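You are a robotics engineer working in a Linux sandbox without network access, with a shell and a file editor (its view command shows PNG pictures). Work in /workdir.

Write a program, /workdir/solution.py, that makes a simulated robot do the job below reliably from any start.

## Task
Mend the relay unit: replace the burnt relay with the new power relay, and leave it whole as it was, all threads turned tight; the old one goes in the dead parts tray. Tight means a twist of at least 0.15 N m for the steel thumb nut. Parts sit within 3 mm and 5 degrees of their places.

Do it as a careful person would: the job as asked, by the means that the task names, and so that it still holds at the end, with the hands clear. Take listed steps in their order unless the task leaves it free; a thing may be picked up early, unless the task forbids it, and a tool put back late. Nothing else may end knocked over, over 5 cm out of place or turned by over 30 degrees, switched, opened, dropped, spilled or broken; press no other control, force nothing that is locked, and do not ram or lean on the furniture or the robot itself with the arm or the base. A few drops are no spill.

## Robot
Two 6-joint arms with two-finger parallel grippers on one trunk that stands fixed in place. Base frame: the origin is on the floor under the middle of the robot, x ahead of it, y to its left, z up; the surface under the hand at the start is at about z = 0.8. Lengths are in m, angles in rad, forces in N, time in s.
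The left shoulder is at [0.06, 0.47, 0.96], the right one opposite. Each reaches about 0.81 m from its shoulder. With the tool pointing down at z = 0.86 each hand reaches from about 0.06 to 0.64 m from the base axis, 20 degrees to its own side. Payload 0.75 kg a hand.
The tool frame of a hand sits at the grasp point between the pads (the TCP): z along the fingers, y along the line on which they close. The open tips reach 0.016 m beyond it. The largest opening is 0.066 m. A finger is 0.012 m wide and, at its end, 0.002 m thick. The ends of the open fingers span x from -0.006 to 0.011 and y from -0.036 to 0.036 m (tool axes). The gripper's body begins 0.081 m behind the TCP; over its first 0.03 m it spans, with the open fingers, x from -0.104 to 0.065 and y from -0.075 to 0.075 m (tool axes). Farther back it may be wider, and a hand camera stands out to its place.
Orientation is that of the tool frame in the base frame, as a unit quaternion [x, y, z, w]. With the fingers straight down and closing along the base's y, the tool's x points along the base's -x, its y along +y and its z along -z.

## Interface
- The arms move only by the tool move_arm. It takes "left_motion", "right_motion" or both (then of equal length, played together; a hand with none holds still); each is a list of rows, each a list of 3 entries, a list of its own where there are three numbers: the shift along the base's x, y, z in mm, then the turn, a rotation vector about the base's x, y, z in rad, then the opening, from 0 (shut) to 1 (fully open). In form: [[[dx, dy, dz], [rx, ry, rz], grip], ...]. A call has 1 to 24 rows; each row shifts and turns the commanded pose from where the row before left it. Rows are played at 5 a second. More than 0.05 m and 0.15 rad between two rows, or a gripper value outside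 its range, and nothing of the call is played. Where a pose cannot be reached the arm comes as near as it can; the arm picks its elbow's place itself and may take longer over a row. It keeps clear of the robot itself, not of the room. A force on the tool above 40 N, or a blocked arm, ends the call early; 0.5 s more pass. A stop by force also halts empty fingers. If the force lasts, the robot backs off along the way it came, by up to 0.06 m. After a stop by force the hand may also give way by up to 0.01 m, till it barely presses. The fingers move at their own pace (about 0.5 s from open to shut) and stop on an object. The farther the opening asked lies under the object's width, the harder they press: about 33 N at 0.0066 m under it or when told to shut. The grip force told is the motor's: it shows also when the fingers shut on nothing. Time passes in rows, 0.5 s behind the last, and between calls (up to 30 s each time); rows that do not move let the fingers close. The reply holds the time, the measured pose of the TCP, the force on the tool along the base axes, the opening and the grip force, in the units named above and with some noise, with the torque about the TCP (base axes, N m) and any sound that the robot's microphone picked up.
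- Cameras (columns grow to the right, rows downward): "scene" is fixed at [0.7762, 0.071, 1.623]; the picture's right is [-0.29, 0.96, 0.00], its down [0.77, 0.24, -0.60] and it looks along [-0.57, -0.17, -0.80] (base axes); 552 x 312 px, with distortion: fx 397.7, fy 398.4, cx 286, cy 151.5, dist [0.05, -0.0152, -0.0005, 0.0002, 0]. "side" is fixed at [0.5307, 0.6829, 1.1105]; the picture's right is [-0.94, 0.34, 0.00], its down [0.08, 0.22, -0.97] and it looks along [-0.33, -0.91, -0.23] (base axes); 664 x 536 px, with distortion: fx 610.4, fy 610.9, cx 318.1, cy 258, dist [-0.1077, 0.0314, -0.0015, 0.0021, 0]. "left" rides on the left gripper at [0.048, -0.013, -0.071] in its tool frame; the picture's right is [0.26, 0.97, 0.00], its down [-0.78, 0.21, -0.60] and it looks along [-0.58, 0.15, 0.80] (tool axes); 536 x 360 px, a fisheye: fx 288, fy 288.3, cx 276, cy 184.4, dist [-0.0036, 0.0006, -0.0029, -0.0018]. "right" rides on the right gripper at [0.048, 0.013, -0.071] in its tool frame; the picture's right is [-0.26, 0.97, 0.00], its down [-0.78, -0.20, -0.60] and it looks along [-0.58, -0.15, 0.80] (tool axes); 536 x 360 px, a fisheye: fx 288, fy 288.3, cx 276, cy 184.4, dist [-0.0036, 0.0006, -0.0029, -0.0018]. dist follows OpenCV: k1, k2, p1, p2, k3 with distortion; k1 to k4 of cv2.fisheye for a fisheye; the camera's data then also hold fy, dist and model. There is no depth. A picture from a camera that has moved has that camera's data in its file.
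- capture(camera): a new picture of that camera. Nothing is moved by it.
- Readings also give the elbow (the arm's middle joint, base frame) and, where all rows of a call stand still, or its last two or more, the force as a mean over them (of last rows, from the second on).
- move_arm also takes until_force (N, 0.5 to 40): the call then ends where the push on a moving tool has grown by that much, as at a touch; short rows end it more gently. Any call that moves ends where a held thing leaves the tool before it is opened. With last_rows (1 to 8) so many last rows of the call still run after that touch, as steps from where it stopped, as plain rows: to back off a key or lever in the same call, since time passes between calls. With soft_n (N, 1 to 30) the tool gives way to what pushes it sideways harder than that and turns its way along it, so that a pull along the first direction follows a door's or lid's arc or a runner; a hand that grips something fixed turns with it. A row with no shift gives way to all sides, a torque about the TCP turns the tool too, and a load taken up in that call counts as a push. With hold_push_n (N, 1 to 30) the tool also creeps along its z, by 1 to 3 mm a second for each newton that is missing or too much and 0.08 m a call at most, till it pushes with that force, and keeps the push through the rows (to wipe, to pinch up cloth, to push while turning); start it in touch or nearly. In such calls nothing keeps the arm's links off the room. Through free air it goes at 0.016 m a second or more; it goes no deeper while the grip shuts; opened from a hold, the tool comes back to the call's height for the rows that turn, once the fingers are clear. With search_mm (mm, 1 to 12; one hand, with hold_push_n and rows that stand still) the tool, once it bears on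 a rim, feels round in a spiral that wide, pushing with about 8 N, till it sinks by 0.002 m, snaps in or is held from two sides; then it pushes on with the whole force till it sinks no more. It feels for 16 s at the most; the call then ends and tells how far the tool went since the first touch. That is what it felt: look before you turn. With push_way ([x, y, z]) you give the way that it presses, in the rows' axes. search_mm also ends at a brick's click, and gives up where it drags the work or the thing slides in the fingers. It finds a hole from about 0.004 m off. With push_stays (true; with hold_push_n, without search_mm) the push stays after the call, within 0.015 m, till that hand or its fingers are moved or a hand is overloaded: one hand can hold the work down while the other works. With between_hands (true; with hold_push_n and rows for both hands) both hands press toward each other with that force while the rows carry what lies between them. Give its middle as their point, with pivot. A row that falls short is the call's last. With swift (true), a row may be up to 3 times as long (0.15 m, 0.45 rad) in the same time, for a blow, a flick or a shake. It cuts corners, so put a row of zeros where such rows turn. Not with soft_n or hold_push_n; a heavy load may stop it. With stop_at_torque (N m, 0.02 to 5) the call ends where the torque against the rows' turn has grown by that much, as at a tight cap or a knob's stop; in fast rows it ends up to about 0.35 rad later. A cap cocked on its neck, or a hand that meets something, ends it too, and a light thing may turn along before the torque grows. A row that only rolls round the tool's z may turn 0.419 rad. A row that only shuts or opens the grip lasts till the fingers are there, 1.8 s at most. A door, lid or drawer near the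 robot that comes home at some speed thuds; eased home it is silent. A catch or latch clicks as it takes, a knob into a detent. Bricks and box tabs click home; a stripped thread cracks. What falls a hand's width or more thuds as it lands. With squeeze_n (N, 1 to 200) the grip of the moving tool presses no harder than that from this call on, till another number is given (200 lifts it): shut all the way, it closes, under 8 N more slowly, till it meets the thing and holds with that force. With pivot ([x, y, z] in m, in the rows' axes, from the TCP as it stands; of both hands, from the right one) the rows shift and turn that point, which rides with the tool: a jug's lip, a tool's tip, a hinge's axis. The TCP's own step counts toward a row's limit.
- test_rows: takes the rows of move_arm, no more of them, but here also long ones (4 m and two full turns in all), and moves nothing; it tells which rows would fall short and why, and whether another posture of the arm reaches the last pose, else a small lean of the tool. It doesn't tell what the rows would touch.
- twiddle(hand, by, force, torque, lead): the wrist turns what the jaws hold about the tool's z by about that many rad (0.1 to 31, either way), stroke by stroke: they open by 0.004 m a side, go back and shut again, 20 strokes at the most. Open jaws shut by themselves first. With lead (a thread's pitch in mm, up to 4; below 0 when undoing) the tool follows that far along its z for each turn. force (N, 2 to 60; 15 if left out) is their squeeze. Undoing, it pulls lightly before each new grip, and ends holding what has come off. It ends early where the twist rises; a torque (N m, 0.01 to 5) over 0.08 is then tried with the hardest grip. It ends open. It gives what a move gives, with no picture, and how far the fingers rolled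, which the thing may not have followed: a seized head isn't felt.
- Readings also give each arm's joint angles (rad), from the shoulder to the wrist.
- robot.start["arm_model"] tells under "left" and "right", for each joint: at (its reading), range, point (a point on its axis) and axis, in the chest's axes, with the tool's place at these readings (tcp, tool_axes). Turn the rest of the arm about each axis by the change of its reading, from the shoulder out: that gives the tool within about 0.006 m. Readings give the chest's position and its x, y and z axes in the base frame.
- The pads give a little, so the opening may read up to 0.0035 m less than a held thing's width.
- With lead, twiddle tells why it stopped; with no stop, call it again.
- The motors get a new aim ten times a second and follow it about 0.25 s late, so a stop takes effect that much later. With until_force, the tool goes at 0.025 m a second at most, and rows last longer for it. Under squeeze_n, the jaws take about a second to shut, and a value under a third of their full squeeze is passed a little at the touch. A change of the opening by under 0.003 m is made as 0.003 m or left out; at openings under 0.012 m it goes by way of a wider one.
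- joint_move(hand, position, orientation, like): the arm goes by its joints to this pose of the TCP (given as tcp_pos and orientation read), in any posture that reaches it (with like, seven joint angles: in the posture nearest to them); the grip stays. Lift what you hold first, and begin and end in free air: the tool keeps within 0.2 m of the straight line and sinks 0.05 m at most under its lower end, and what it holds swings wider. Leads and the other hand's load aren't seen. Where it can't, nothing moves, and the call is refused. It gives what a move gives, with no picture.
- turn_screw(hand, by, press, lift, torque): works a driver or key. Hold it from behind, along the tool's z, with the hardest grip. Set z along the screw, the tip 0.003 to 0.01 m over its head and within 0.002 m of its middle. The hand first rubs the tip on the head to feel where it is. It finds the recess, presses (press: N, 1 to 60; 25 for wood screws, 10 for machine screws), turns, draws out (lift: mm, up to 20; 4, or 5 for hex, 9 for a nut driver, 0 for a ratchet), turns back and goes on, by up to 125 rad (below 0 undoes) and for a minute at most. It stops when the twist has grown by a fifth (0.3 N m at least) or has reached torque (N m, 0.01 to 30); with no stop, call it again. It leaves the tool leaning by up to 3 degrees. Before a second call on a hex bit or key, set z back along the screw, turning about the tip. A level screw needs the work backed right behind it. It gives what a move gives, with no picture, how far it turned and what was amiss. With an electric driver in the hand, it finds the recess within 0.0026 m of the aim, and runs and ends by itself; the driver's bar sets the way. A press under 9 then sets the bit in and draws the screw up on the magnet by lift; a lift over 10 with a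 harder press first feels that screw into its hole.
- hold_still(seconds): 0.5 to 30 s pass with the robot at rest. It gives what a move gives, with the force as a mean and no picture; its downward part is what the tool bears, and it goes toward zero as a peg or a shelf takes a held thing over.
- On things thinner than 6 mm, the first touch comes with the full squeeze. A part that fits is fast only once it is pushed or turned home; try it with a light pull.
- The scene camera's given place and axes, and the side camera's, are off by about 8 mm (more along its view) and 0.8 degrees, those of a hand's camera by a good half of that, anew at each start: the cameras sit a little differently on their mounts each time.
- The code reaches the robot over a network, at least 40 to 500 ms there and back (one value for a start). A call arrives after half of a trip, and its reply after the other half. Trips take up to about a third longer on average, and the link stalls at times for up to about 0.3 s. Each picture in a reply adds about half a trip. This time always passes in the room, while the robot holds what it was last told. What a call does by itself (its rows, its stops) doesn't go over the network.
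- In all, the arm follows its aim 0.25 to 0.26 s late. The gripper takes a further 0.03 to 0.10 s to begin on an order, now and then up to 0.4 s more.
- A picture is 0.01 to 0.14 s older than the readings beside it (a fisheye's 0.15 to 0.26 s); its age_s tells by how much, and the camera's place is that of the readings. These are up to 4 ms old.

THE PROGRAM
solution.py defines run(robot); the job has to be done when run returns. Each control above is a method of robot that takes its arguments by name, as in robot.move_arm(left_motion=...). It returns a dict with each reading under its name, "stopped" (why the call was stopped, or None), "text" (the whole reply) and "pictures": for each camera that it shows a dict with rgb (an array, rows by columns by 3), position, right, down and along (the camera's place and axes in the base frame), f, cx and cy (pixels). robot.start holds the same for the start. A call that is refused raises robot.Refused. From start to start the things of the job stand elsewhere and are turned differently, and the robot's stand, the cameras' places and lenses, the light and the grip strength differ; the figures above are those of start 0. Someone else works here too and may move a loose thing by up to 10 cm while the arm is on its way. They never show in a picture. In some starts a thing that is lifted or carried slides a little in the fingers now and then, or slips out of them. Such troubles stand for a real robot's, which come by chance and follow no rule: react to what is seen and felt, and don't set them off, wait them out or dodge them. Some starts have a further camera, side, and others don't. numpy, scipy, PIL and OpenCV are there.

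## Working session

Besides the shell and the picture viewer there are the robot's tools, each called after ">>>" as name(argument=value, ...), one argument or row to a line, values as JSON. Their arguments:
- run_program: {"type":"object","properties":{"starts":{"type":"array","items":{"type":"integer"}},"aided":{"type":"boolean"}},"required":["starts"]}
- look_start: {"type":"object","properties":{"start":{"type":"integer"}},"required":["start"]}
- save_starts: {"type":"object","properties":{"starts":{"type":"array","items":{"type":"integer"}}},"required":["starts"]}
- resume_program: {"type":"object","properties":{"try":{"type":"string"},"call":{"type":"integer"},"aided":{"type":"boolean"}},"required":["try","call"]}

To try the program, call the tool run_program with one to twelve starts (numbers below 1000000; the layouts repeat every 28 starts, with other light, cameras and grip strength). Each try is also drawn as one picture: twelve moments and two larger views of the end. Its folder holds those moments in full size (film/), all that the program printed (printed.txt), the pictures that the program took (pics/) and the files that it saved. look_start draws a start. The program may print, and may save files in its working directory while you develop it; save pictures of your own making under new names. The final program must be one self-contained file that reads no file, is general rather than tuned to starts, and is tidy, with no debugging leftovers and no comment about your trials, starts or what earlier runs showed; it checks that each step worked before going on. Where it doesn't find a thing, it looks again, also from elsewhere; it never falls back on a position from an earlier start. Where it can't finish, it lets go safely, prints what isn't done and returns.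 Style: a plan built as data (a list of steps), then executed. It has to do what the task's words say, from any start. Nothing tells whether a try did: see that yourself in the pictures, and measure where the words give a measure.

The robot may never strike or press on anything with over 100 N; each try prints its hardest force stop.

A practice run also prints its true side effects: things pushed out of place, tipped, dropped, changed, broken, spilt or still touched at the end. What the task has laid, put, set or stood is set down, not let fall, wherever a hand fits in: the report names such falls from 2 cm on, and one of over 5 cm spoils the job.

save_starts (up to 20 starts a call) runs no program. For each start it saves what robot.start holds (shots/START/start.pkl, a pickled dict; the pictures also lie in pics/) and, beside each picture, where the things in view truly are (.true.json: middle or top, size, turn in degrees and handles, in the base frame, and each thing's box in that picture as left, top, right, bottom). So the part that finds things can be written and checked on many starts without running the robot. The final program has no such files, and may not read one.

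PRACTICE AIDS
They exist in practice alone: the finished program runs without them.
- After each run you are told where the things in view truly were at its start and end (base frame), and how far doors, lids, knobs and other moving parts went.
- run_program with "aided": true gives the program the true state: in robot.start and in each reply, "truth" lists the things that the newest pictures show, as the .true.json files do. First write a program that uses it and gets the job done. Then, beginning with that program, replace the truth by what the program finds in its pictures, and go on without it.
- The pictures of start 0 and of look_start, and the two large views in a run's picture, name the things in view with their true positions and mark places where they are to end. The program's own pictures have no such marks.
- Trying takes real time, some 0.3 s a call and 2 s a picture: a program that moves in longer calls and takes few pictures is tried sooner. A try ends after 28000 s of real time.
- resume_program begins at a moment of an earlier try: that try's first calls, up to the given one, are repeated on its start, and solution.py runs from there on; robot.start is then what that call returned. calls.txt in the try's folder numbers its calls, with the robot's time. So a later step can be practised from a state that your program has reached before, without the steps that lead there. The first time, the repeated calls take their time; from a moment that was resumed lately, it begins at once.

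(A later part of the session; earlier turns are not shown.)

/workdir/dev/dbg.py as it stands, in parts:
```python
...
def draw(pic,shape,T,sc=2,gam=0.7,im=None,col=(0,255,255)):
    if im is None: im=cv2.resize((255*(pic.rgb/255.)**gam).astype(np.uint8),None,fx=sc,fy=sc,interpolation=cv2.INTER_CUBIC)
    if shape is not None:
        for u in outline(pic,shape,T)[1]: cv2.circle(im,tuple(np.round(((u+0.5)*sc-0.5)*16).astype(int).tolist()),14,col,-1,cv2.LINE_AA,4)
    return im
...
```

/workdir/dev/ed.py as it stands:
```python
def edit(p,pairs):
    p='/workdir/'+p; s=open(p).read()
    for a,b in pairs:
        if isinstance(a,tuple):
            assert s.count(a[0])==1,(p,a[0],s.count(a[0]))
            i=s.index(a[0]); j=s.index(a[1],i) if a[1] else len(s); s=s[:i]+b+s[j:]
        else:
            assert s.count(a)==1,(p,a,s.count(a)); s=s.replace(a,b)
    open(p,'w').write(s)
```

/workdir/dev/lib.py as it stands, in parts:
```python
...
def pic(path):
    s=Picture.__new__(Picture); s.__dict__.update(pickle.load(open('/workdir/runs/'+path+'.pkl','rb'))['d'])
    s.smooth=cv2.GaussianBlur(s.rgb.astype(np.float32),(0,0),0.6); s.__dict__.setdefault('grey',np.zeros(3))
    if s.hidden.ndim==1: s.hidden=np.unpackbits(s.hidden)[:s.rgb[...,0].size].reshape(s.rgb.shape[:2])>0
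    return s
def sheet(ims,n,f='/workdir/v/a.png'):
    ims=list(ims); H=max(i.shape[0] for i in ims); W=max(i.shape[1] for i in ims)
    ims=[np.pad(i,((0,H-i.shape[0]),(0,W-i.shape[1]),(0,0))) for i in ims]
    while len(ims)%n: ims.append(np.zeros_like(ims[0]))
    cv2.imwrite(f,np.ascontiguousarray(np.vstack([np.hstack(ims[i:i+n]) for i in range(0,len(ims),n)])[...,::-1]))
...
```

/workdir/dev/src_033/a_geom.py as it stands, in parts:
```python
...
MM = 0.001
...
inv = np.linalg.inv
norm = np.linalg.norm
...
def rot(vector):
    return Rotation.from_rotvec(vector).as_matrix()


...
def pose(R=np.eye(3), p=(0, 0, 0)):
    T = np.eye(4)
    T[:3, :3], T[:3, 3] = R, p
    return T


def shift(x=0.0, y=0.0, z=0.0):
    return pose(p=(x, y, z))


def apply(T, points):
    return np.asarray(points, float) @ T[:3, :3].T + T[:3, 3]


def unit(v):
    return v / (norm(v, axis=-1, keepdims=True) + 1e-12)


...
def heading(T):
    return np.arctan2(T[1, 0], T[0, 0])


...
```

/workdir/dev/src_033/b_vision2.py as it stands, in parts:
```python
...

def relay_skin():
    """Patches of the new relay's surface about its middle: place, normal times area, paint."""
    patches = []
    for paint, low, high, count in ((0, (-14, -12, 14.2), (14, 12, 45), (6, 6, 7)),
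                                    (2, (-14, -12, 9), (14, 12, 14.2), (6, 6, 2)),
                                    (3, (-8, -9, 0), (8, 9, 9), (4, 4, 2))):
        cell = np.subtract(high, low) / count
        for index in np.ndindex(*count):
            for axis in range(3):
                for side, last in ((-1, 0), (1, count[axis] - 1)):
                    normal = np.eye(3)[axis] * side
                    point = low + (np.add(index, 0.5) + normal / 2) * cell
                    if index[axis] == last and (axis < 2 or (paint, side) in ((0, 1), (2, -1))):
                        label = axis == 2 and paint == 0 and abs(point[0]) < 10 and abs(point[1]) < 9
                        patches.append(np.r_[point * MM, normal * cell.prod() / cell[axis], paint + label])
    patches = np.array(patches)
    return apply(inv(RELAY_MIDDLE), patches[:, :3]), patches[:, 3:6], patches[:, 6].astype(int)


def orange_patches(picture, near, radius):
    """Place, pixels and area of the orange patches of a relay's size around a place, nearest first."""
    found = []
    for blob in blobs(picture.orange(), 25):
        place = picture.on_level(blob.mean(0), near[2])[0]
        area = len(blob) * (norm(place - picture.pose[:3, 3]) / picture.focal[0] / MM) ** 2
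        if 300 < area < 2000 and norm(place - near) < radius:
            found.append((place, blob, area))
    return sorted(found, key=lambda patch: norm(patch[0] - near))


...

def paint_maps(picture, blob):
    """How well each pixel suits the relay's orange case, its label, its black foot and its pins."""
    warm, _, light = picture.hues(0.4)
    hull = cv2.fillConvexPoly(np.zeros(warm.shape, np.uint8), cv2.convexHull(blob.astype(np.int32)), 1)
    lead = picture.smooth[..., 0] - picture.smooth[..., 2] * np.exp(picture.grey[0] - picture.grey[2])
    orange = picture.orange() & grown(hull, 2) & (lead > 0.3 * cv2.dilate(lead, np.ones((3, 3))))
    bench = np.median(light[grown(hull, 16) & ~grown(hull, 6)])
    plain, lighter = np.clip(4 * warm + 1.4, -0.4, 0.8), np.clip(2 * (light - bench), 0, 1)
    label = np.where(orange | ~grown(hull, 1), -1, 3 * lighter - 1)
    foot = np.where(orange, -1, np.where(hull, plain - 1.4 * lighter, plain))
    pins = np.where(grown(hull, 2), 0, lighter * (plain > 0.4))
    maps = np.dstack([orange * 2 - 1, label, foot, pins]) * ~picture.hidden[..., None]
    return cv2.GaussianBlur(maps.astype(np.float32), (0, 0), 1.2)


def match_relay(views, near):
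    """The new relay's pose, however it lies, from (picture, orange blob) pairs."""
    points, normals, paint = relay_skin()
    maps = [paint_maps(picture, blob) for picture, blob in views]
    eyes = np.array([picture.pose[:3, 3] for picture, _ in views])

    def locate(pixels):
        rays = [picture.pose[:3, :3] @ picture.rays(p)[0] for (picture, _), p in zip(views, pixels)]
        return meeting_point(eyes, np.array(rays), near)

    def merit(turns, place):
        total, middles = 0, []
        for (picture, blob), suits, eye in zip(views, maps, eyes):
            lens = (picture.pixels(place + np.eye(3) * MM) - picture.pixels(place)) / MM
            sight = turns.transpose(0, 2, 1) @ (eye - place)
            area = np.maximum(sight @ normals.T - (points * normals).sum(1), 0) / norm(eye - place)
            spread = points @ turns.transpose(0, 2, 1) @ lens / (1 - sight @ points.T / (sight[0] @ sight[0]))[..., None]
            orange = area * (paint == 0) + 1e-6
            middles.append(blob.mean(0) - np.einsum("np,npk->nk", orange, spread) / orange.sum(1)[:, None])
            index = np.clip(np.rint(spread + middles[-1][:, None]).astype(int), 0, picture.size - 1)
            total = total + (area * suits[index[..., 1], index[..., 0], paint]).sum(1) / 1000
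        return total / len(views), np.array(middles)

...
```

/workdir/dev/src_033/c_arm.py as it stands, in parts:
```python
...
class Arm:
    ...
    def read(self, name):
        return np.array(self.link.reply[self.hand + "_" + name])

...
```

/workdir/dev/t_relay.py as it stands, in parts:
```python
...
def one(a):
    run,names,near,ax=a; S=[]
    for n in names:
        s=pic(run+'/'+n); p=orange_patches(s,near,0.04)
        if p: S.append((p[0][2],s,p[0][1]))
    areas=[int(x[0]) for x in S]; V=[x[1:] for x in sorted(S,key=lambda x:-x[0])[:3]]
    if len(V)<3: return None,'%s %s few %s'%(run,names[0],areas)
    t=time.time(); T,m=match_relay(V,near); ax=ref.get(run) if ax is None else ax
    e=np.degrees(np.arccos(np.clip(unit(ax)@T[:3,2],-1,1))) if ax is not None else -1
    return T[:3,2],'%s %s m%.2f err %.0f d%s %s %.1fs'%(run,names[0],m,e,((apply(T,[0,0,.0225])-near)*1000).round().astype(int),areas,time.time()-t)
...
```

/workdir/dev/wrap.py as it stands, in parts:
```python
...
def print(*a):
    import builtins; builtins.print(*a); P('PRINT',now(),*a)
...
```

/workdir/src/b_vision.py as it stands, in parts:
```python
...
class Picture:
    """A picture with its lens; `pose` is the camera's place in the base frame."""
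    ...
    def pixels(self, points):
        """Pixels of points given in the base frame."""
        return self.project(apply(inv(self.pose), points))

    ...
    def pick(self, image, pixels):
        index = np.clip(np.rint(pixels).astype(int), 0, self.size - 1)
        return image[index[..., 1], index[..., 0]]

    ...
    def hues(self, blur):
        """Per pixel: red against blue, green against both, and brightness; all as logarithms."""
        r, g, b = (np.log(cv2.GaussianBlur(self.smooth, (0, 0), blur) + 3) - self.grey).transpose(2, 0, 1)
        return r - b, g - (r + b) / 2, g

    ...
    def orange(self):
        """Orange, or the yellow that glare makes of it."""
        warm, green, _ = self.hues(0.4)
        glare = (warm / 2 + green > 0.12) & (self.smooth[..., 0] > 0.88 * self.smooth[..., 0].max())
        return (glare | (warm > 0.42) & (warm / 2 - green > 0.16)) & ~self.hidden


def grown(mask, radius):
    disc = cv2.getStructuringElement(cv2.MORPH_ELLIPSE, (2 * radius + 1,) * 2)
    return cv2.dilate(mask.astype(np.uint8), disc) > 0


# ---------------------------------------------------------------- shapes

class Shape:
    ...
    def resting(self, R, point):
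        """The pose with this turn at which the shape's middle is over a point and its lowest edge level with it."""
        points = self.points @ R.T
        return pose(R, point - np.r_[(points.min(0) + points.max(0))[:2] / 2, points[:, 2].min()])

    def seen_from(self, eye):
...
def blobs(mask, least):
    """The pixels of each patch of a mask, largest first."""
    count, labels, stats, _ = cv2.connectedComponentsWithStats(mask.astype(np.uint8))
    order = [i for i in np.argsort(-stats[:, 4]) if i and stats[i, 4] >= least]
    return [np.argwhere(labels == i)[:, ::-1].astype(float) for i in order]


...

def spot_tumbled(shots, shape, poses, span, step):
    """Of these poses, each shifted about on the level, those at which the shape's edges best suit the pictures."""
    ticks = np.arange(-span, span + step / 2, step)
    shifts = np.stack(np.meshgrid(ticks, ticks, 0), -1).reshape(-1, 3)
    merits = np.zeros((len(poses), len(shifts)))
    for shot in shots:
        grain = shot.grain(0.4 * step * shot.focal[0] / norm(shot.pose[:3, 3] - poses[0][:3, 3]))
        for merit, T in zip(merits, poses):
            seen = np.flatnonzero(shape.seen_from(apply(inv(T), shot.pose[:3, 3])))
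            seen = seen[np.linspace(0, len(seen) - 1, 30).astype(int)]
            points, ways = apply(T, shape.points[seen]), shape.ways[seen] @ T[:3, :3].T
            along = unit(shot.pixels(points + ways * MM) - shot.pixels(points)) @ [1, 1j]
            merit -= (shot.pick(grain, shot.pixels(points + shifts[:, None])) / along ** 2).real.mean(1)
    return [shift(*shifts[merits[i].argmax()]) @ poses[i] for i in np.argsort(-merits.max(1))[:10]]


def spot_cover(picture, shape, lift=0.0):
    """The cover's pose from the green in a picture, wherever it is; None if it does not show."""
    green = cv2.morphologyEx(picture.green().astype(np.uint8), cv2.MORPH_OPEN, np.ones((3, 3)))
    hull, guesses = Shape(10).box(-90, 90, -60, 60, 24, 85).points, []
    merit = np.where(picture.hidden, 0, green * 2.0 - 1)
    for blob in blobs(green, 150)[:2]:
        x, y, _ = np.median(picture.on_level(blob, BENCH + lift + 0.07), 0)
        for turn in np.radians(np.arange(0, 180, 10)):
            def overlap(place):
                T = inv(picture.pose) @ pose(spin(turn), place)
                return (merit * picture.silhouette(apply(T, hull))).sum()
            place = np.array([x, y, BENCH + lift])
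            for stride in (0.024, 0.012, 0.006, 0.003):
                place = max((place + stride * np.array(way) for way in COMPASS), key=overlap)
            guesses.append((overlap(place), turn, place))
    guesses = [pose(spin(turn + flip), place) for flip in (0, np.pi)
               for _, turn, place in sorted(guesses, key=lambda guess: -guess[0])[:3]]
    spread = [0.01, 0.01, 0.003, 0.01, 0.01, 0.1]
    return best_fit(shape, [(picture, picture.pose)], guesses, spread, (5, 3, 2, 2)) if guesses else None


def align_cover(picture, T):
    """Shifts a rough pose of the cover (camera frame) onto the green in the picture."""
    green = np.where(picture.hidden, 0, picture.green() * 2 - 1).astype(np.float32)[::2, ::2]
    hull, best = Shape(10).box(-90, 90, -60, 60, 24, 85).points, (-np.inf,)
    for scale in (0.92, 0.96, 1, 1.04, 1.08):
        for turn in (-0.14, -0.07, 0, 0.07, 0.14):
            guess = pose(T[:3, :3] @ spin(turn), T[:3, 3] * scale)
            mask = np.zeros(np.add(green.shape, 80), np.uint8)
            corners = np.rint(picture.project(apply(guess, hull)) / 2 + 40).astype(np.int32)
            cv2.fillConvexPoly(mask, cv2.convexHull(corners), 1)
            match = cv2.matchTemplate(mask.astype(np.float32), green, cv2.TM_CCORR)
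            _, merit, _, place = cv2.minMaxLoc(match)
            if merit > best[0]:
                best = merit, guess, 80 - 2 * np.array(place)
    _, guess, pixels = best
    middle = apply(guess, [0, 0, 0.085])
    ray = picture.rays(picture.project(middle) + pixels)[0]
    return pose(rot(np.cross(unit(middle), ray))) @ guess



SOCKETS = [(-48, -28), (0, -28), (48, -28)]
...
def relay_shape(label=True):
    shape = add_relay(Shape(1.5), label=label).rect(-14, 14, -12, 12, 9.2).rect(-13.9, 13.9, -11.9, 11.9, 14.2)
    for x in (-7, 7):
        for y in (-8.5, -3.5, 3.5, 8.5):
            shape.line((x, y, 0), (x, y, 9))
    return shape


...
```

View /workdir/v/a.png

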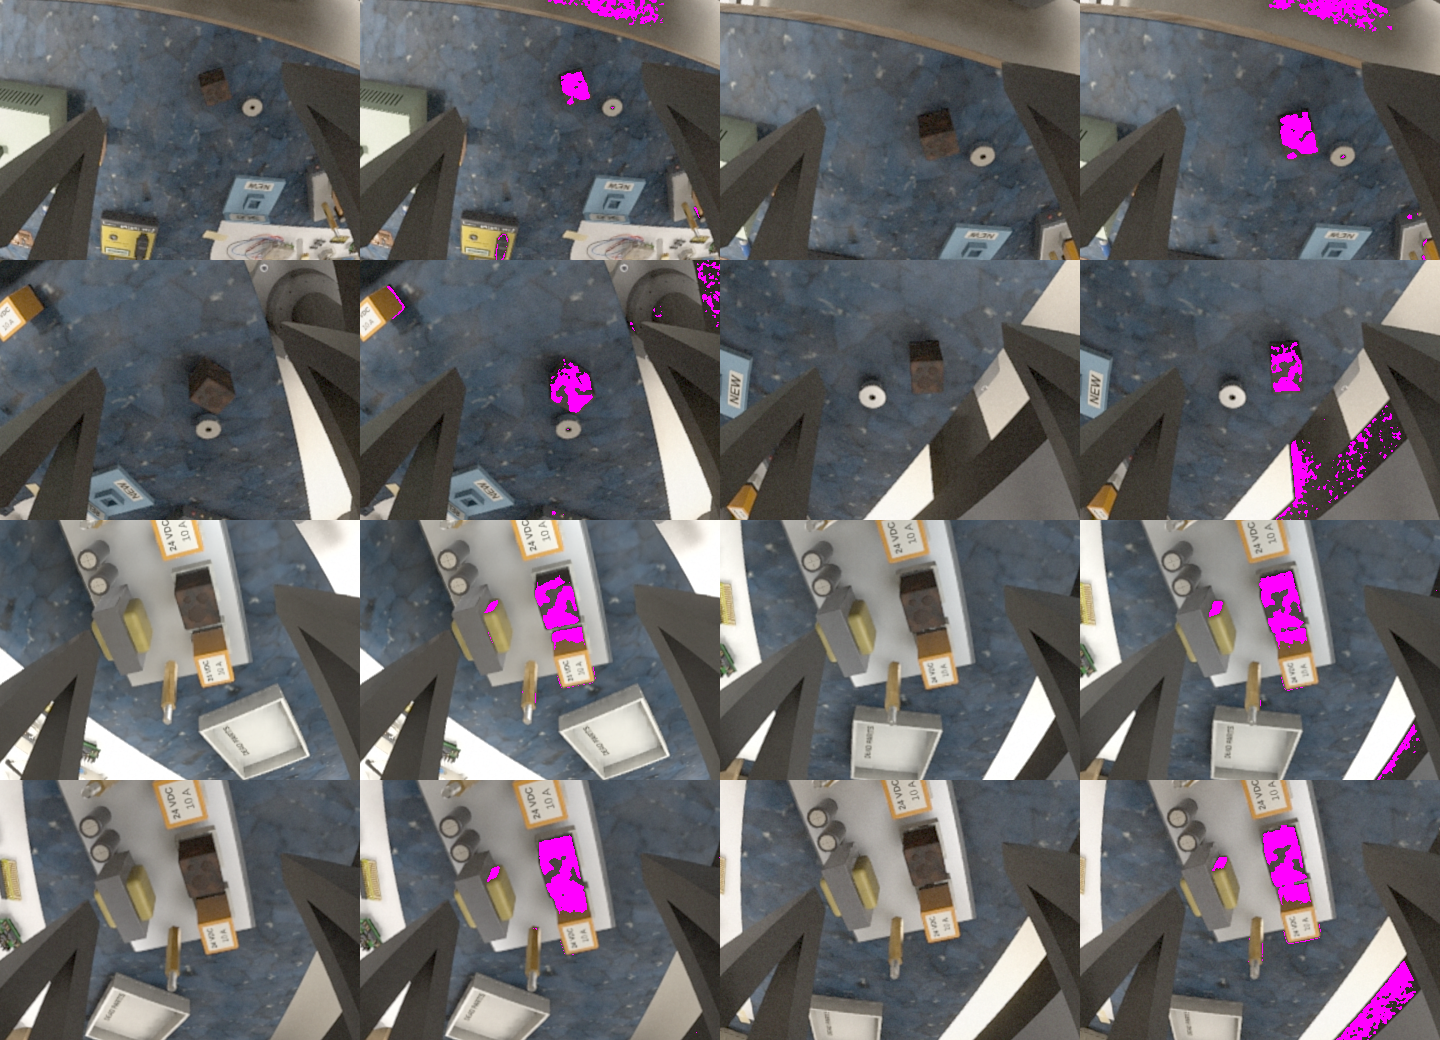

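```bash
cd /workdir; python3 - <<'E'
exec(open('dev/ed.py').read())
edit('src/b_vision.py',[
('''        return (glare | (warm > 0.42) & (warm / 2 - green > 0.16)) & ~self.hidden
''','''        return (glare | (warm > 0.42) & (warm / 2 - green > 0.16)) & ~self.hidden

    def brown(self):
        """The dark, mottled brown of a burnt case."""
        warm, green, light = self.hues(0.8)
        dark = (warm > -0.15) & (warm < 0.9) & (light < 0.6) & ~self.hidden
        reddish = dark & (warm > 0.12) & (warm / 2 - green > 0.05)
        return dark & (cv2.GaussianBlur(reddish * 1.0, (0, 0), 3) > 0.25)
'''),
(('def spot_tumbled','def spot_cover'),'''def spot_tumbled(shots, shape, turns, ground, step):
    """The poses, of these turns on these points of ground, at which the shape's edges best suit the pictures."""
    poses, middle = [shape.resting(R, np.zeros(3)) for R in turns], ground.mean(0)
    merits = np.zeros((len(poses), len(ground)))
    for shot in shots:
        eye = shot.pose[:3, 3] - middle
        grain = shot.grain(0.4 * step * shot.focal[0] / norm(eye))
        for merit, T in zip(merits, poses):
            seen = np.flatnonzero(shape.seen_from(apply(inv(T), eye)))
            seen = seen[np.linspace(0, len(seen) - 1, 30).astype(int)]
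            points, ways = apply(T, shape.points[seen]), shape.ways[seen] @ T[:3, :3].T
            along = unit(shot.pixels(points + middle + ways * MM) - shot.pixels(points + middle)) @ [1, 1j]
            merit -= (shot.pick(grain, shot.pixels(points + ground[:, None])) / along ** 2).real.mean(1)
    return [shift(*ground[merits[i].argmax()]) @ poses[i] for i in np.argsort(-merits.max(1))[:10]]


def grid(point, span, step):
    """A level square of points around this one."""
    ticks = np.arange(-span, span + step / 2, step)
    return point + np.stack(np.meshgrid(ticks, ticks, 0), -1).reshape(-1, 3)


'''),
('''pose(rot(np.cross(unit(middle), ray))) @ guess


''','''pose(rot(np.cross(unit(middle), ray))) @ guess

'''),
])
edit('src/b_vision2.py',[
('''def relay_skin():
    """Patches of the new relay's surface about its middle: place, normal times area, paint."""''',
'''def relay_skin():
    """Patches of a relay's surface about its middle: place, normal times area, part (case, label, foot, pins)."""'''),
('''def orange_patches(picture, near, radius):
    """Place, pixels and area of the orange patches of a relay's size around a place, nearest first."""
    found = []
    for blob in blobs(picture.orange(), 25):''','''def relay_patches(picture, colour, near, radius):
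    """Place, pixels and area of the patches of this colour and a relay's size around a place, nearest first."""
    found = []
    for blob in blobs(colour(picture), 25):'''),
(('def paint_maps','    eyes = np.array([picture.pose'),'''def paint_maps(picture, colour, blob):
    """How well each pixel suits a relay's case of this colour, its label, its black foot and its pins."""
    warm, _, light = picture.hues(0.4)
    hull = cv2.fillConvexPoly(np.zeros(warm.shape, np.uint8), cv2.convexHull(blob.astype(np.int32)), 1)
    case = colour(picture) & grown(hull, 2)
    if colour is Picture.orange:
        lead = picture.smooth[..., 0] - picture.smooth[..., 2] * np.exp(picture.grey[0] - picture.grey[2])
        case &= lead > 0.3 * cv2.dilate(lead, np.ones((3, 3)))
    bench = np.median(light[grown(hull, 16) & ~grown(hull, 6)])
    plain, lighter = np.clip(4 * warm + 1.4, -0.4, 0.8), np.clip(2 * (light - bench), 0, 1)
    label = np.where(case | ~grown(hull, 1), -1, 3 * lighter - 1)
    foot = np.where(case, -1, np.where(hull, plain - 1.4 * lighter, plain))
    pins = np.where(grown(hull, 2), 0, lighter * (plain > 0.4))
    if colour is Picture.brown:
        label, foot = case * 2 - 1, np.where(case, 0, plain * (light < 0.3))
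    maps = np.dstack([case * 2 - 1, label, foot, pins]) * ~picture.hidden[..., None]
    return cv2.GaussianBlur(maps.astype(np.float32), (0, 0), 1.2)


def match_relay(views, colour, near):
    """A relay's pose, however it lies, from (picture, patch of its case's colour) pairs; and the match's merit."""
    points, normals, paint = relay_skin()
    coloured = paint <= (colour is Picture.brown)
    maps = [paint_maps(picture, colour, blob) for picture, blob in views]
'''),
('''            orange = area * (paint == 0) + 1e-6
            middles.append(blob.mean(0) - np.einsum("np,npk->nk", orange, spread) / orange.sum(1)[:, None])''',
'''            shown = area * coloured + 1e-6
            middles.append(blob.mean(0) - np.einsum("np,npk->nk", shown, spread) / shown.sum(1)[:, None])'''),
])
edit('dev/t_relay.py',[('orange_patches(s,near,0.04)','relay_patches(s,Picture.orange,near,0.04)'),('match_relay(V,near)','match_relay(V,Picture.orange,near)')])
E
cat > dev/t_brown.py <<'E'
exec(open('/workdir/dev/lib.py').read())
ims=[]
def test(run,ks,near=None):
    ps=[pic('%s/p%03d'%(run,k)) for k in ks]; t=ps[0].truth; near=np.array(t['centre']) if near is None else near; S=[]
    for s in ps:
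        p=relay_patches(s,Picture.brown,near,0.04)
        if p: S.append((p[0][2],s,p[0][1]))
    print([int(x[0]) for x in S]); V=[x[1:] for x in sorted(S,key=lambda x:-x[0])[:3]]
    T,m=match_relay(V,Picture.brown,near); print(m,apply(T,[0,0,.0225]),T[:3,2],np.degrees(heading(T)),t['centre'],t['yaw'],t['tilt'])
    for s in ps:
        c=s.pixels(near).astype(int); im=draw(s,None,None,1,0.6); a=im.copy(); a[s.brown()]=(255,0,255)
        for i in (cv2.resize(a,None,fx=3,fy=3),draw(s,relay_shape(False),inv(s.pose)@T,3,0.6)):
            ims.append(np.pad(i,((130,130),(130,130),(0,0)))[c[1]*3:c[1]*3+260,c[0]*3:c[0]*3+260])
if __name__=='__main__':
    test('038_start17',range(55,60)); sheet(ims,6)
E
python3 dev/t_brown.py
```

```text
[1051, 1069, 831, 1150, 1033]
0.7768816709440437 [ 0.33 -0.32  0.82] [-0.04 -0.01  1.  ] 124.04488993090847 [0.32, -0.317, 0.822] -58.0 0
```

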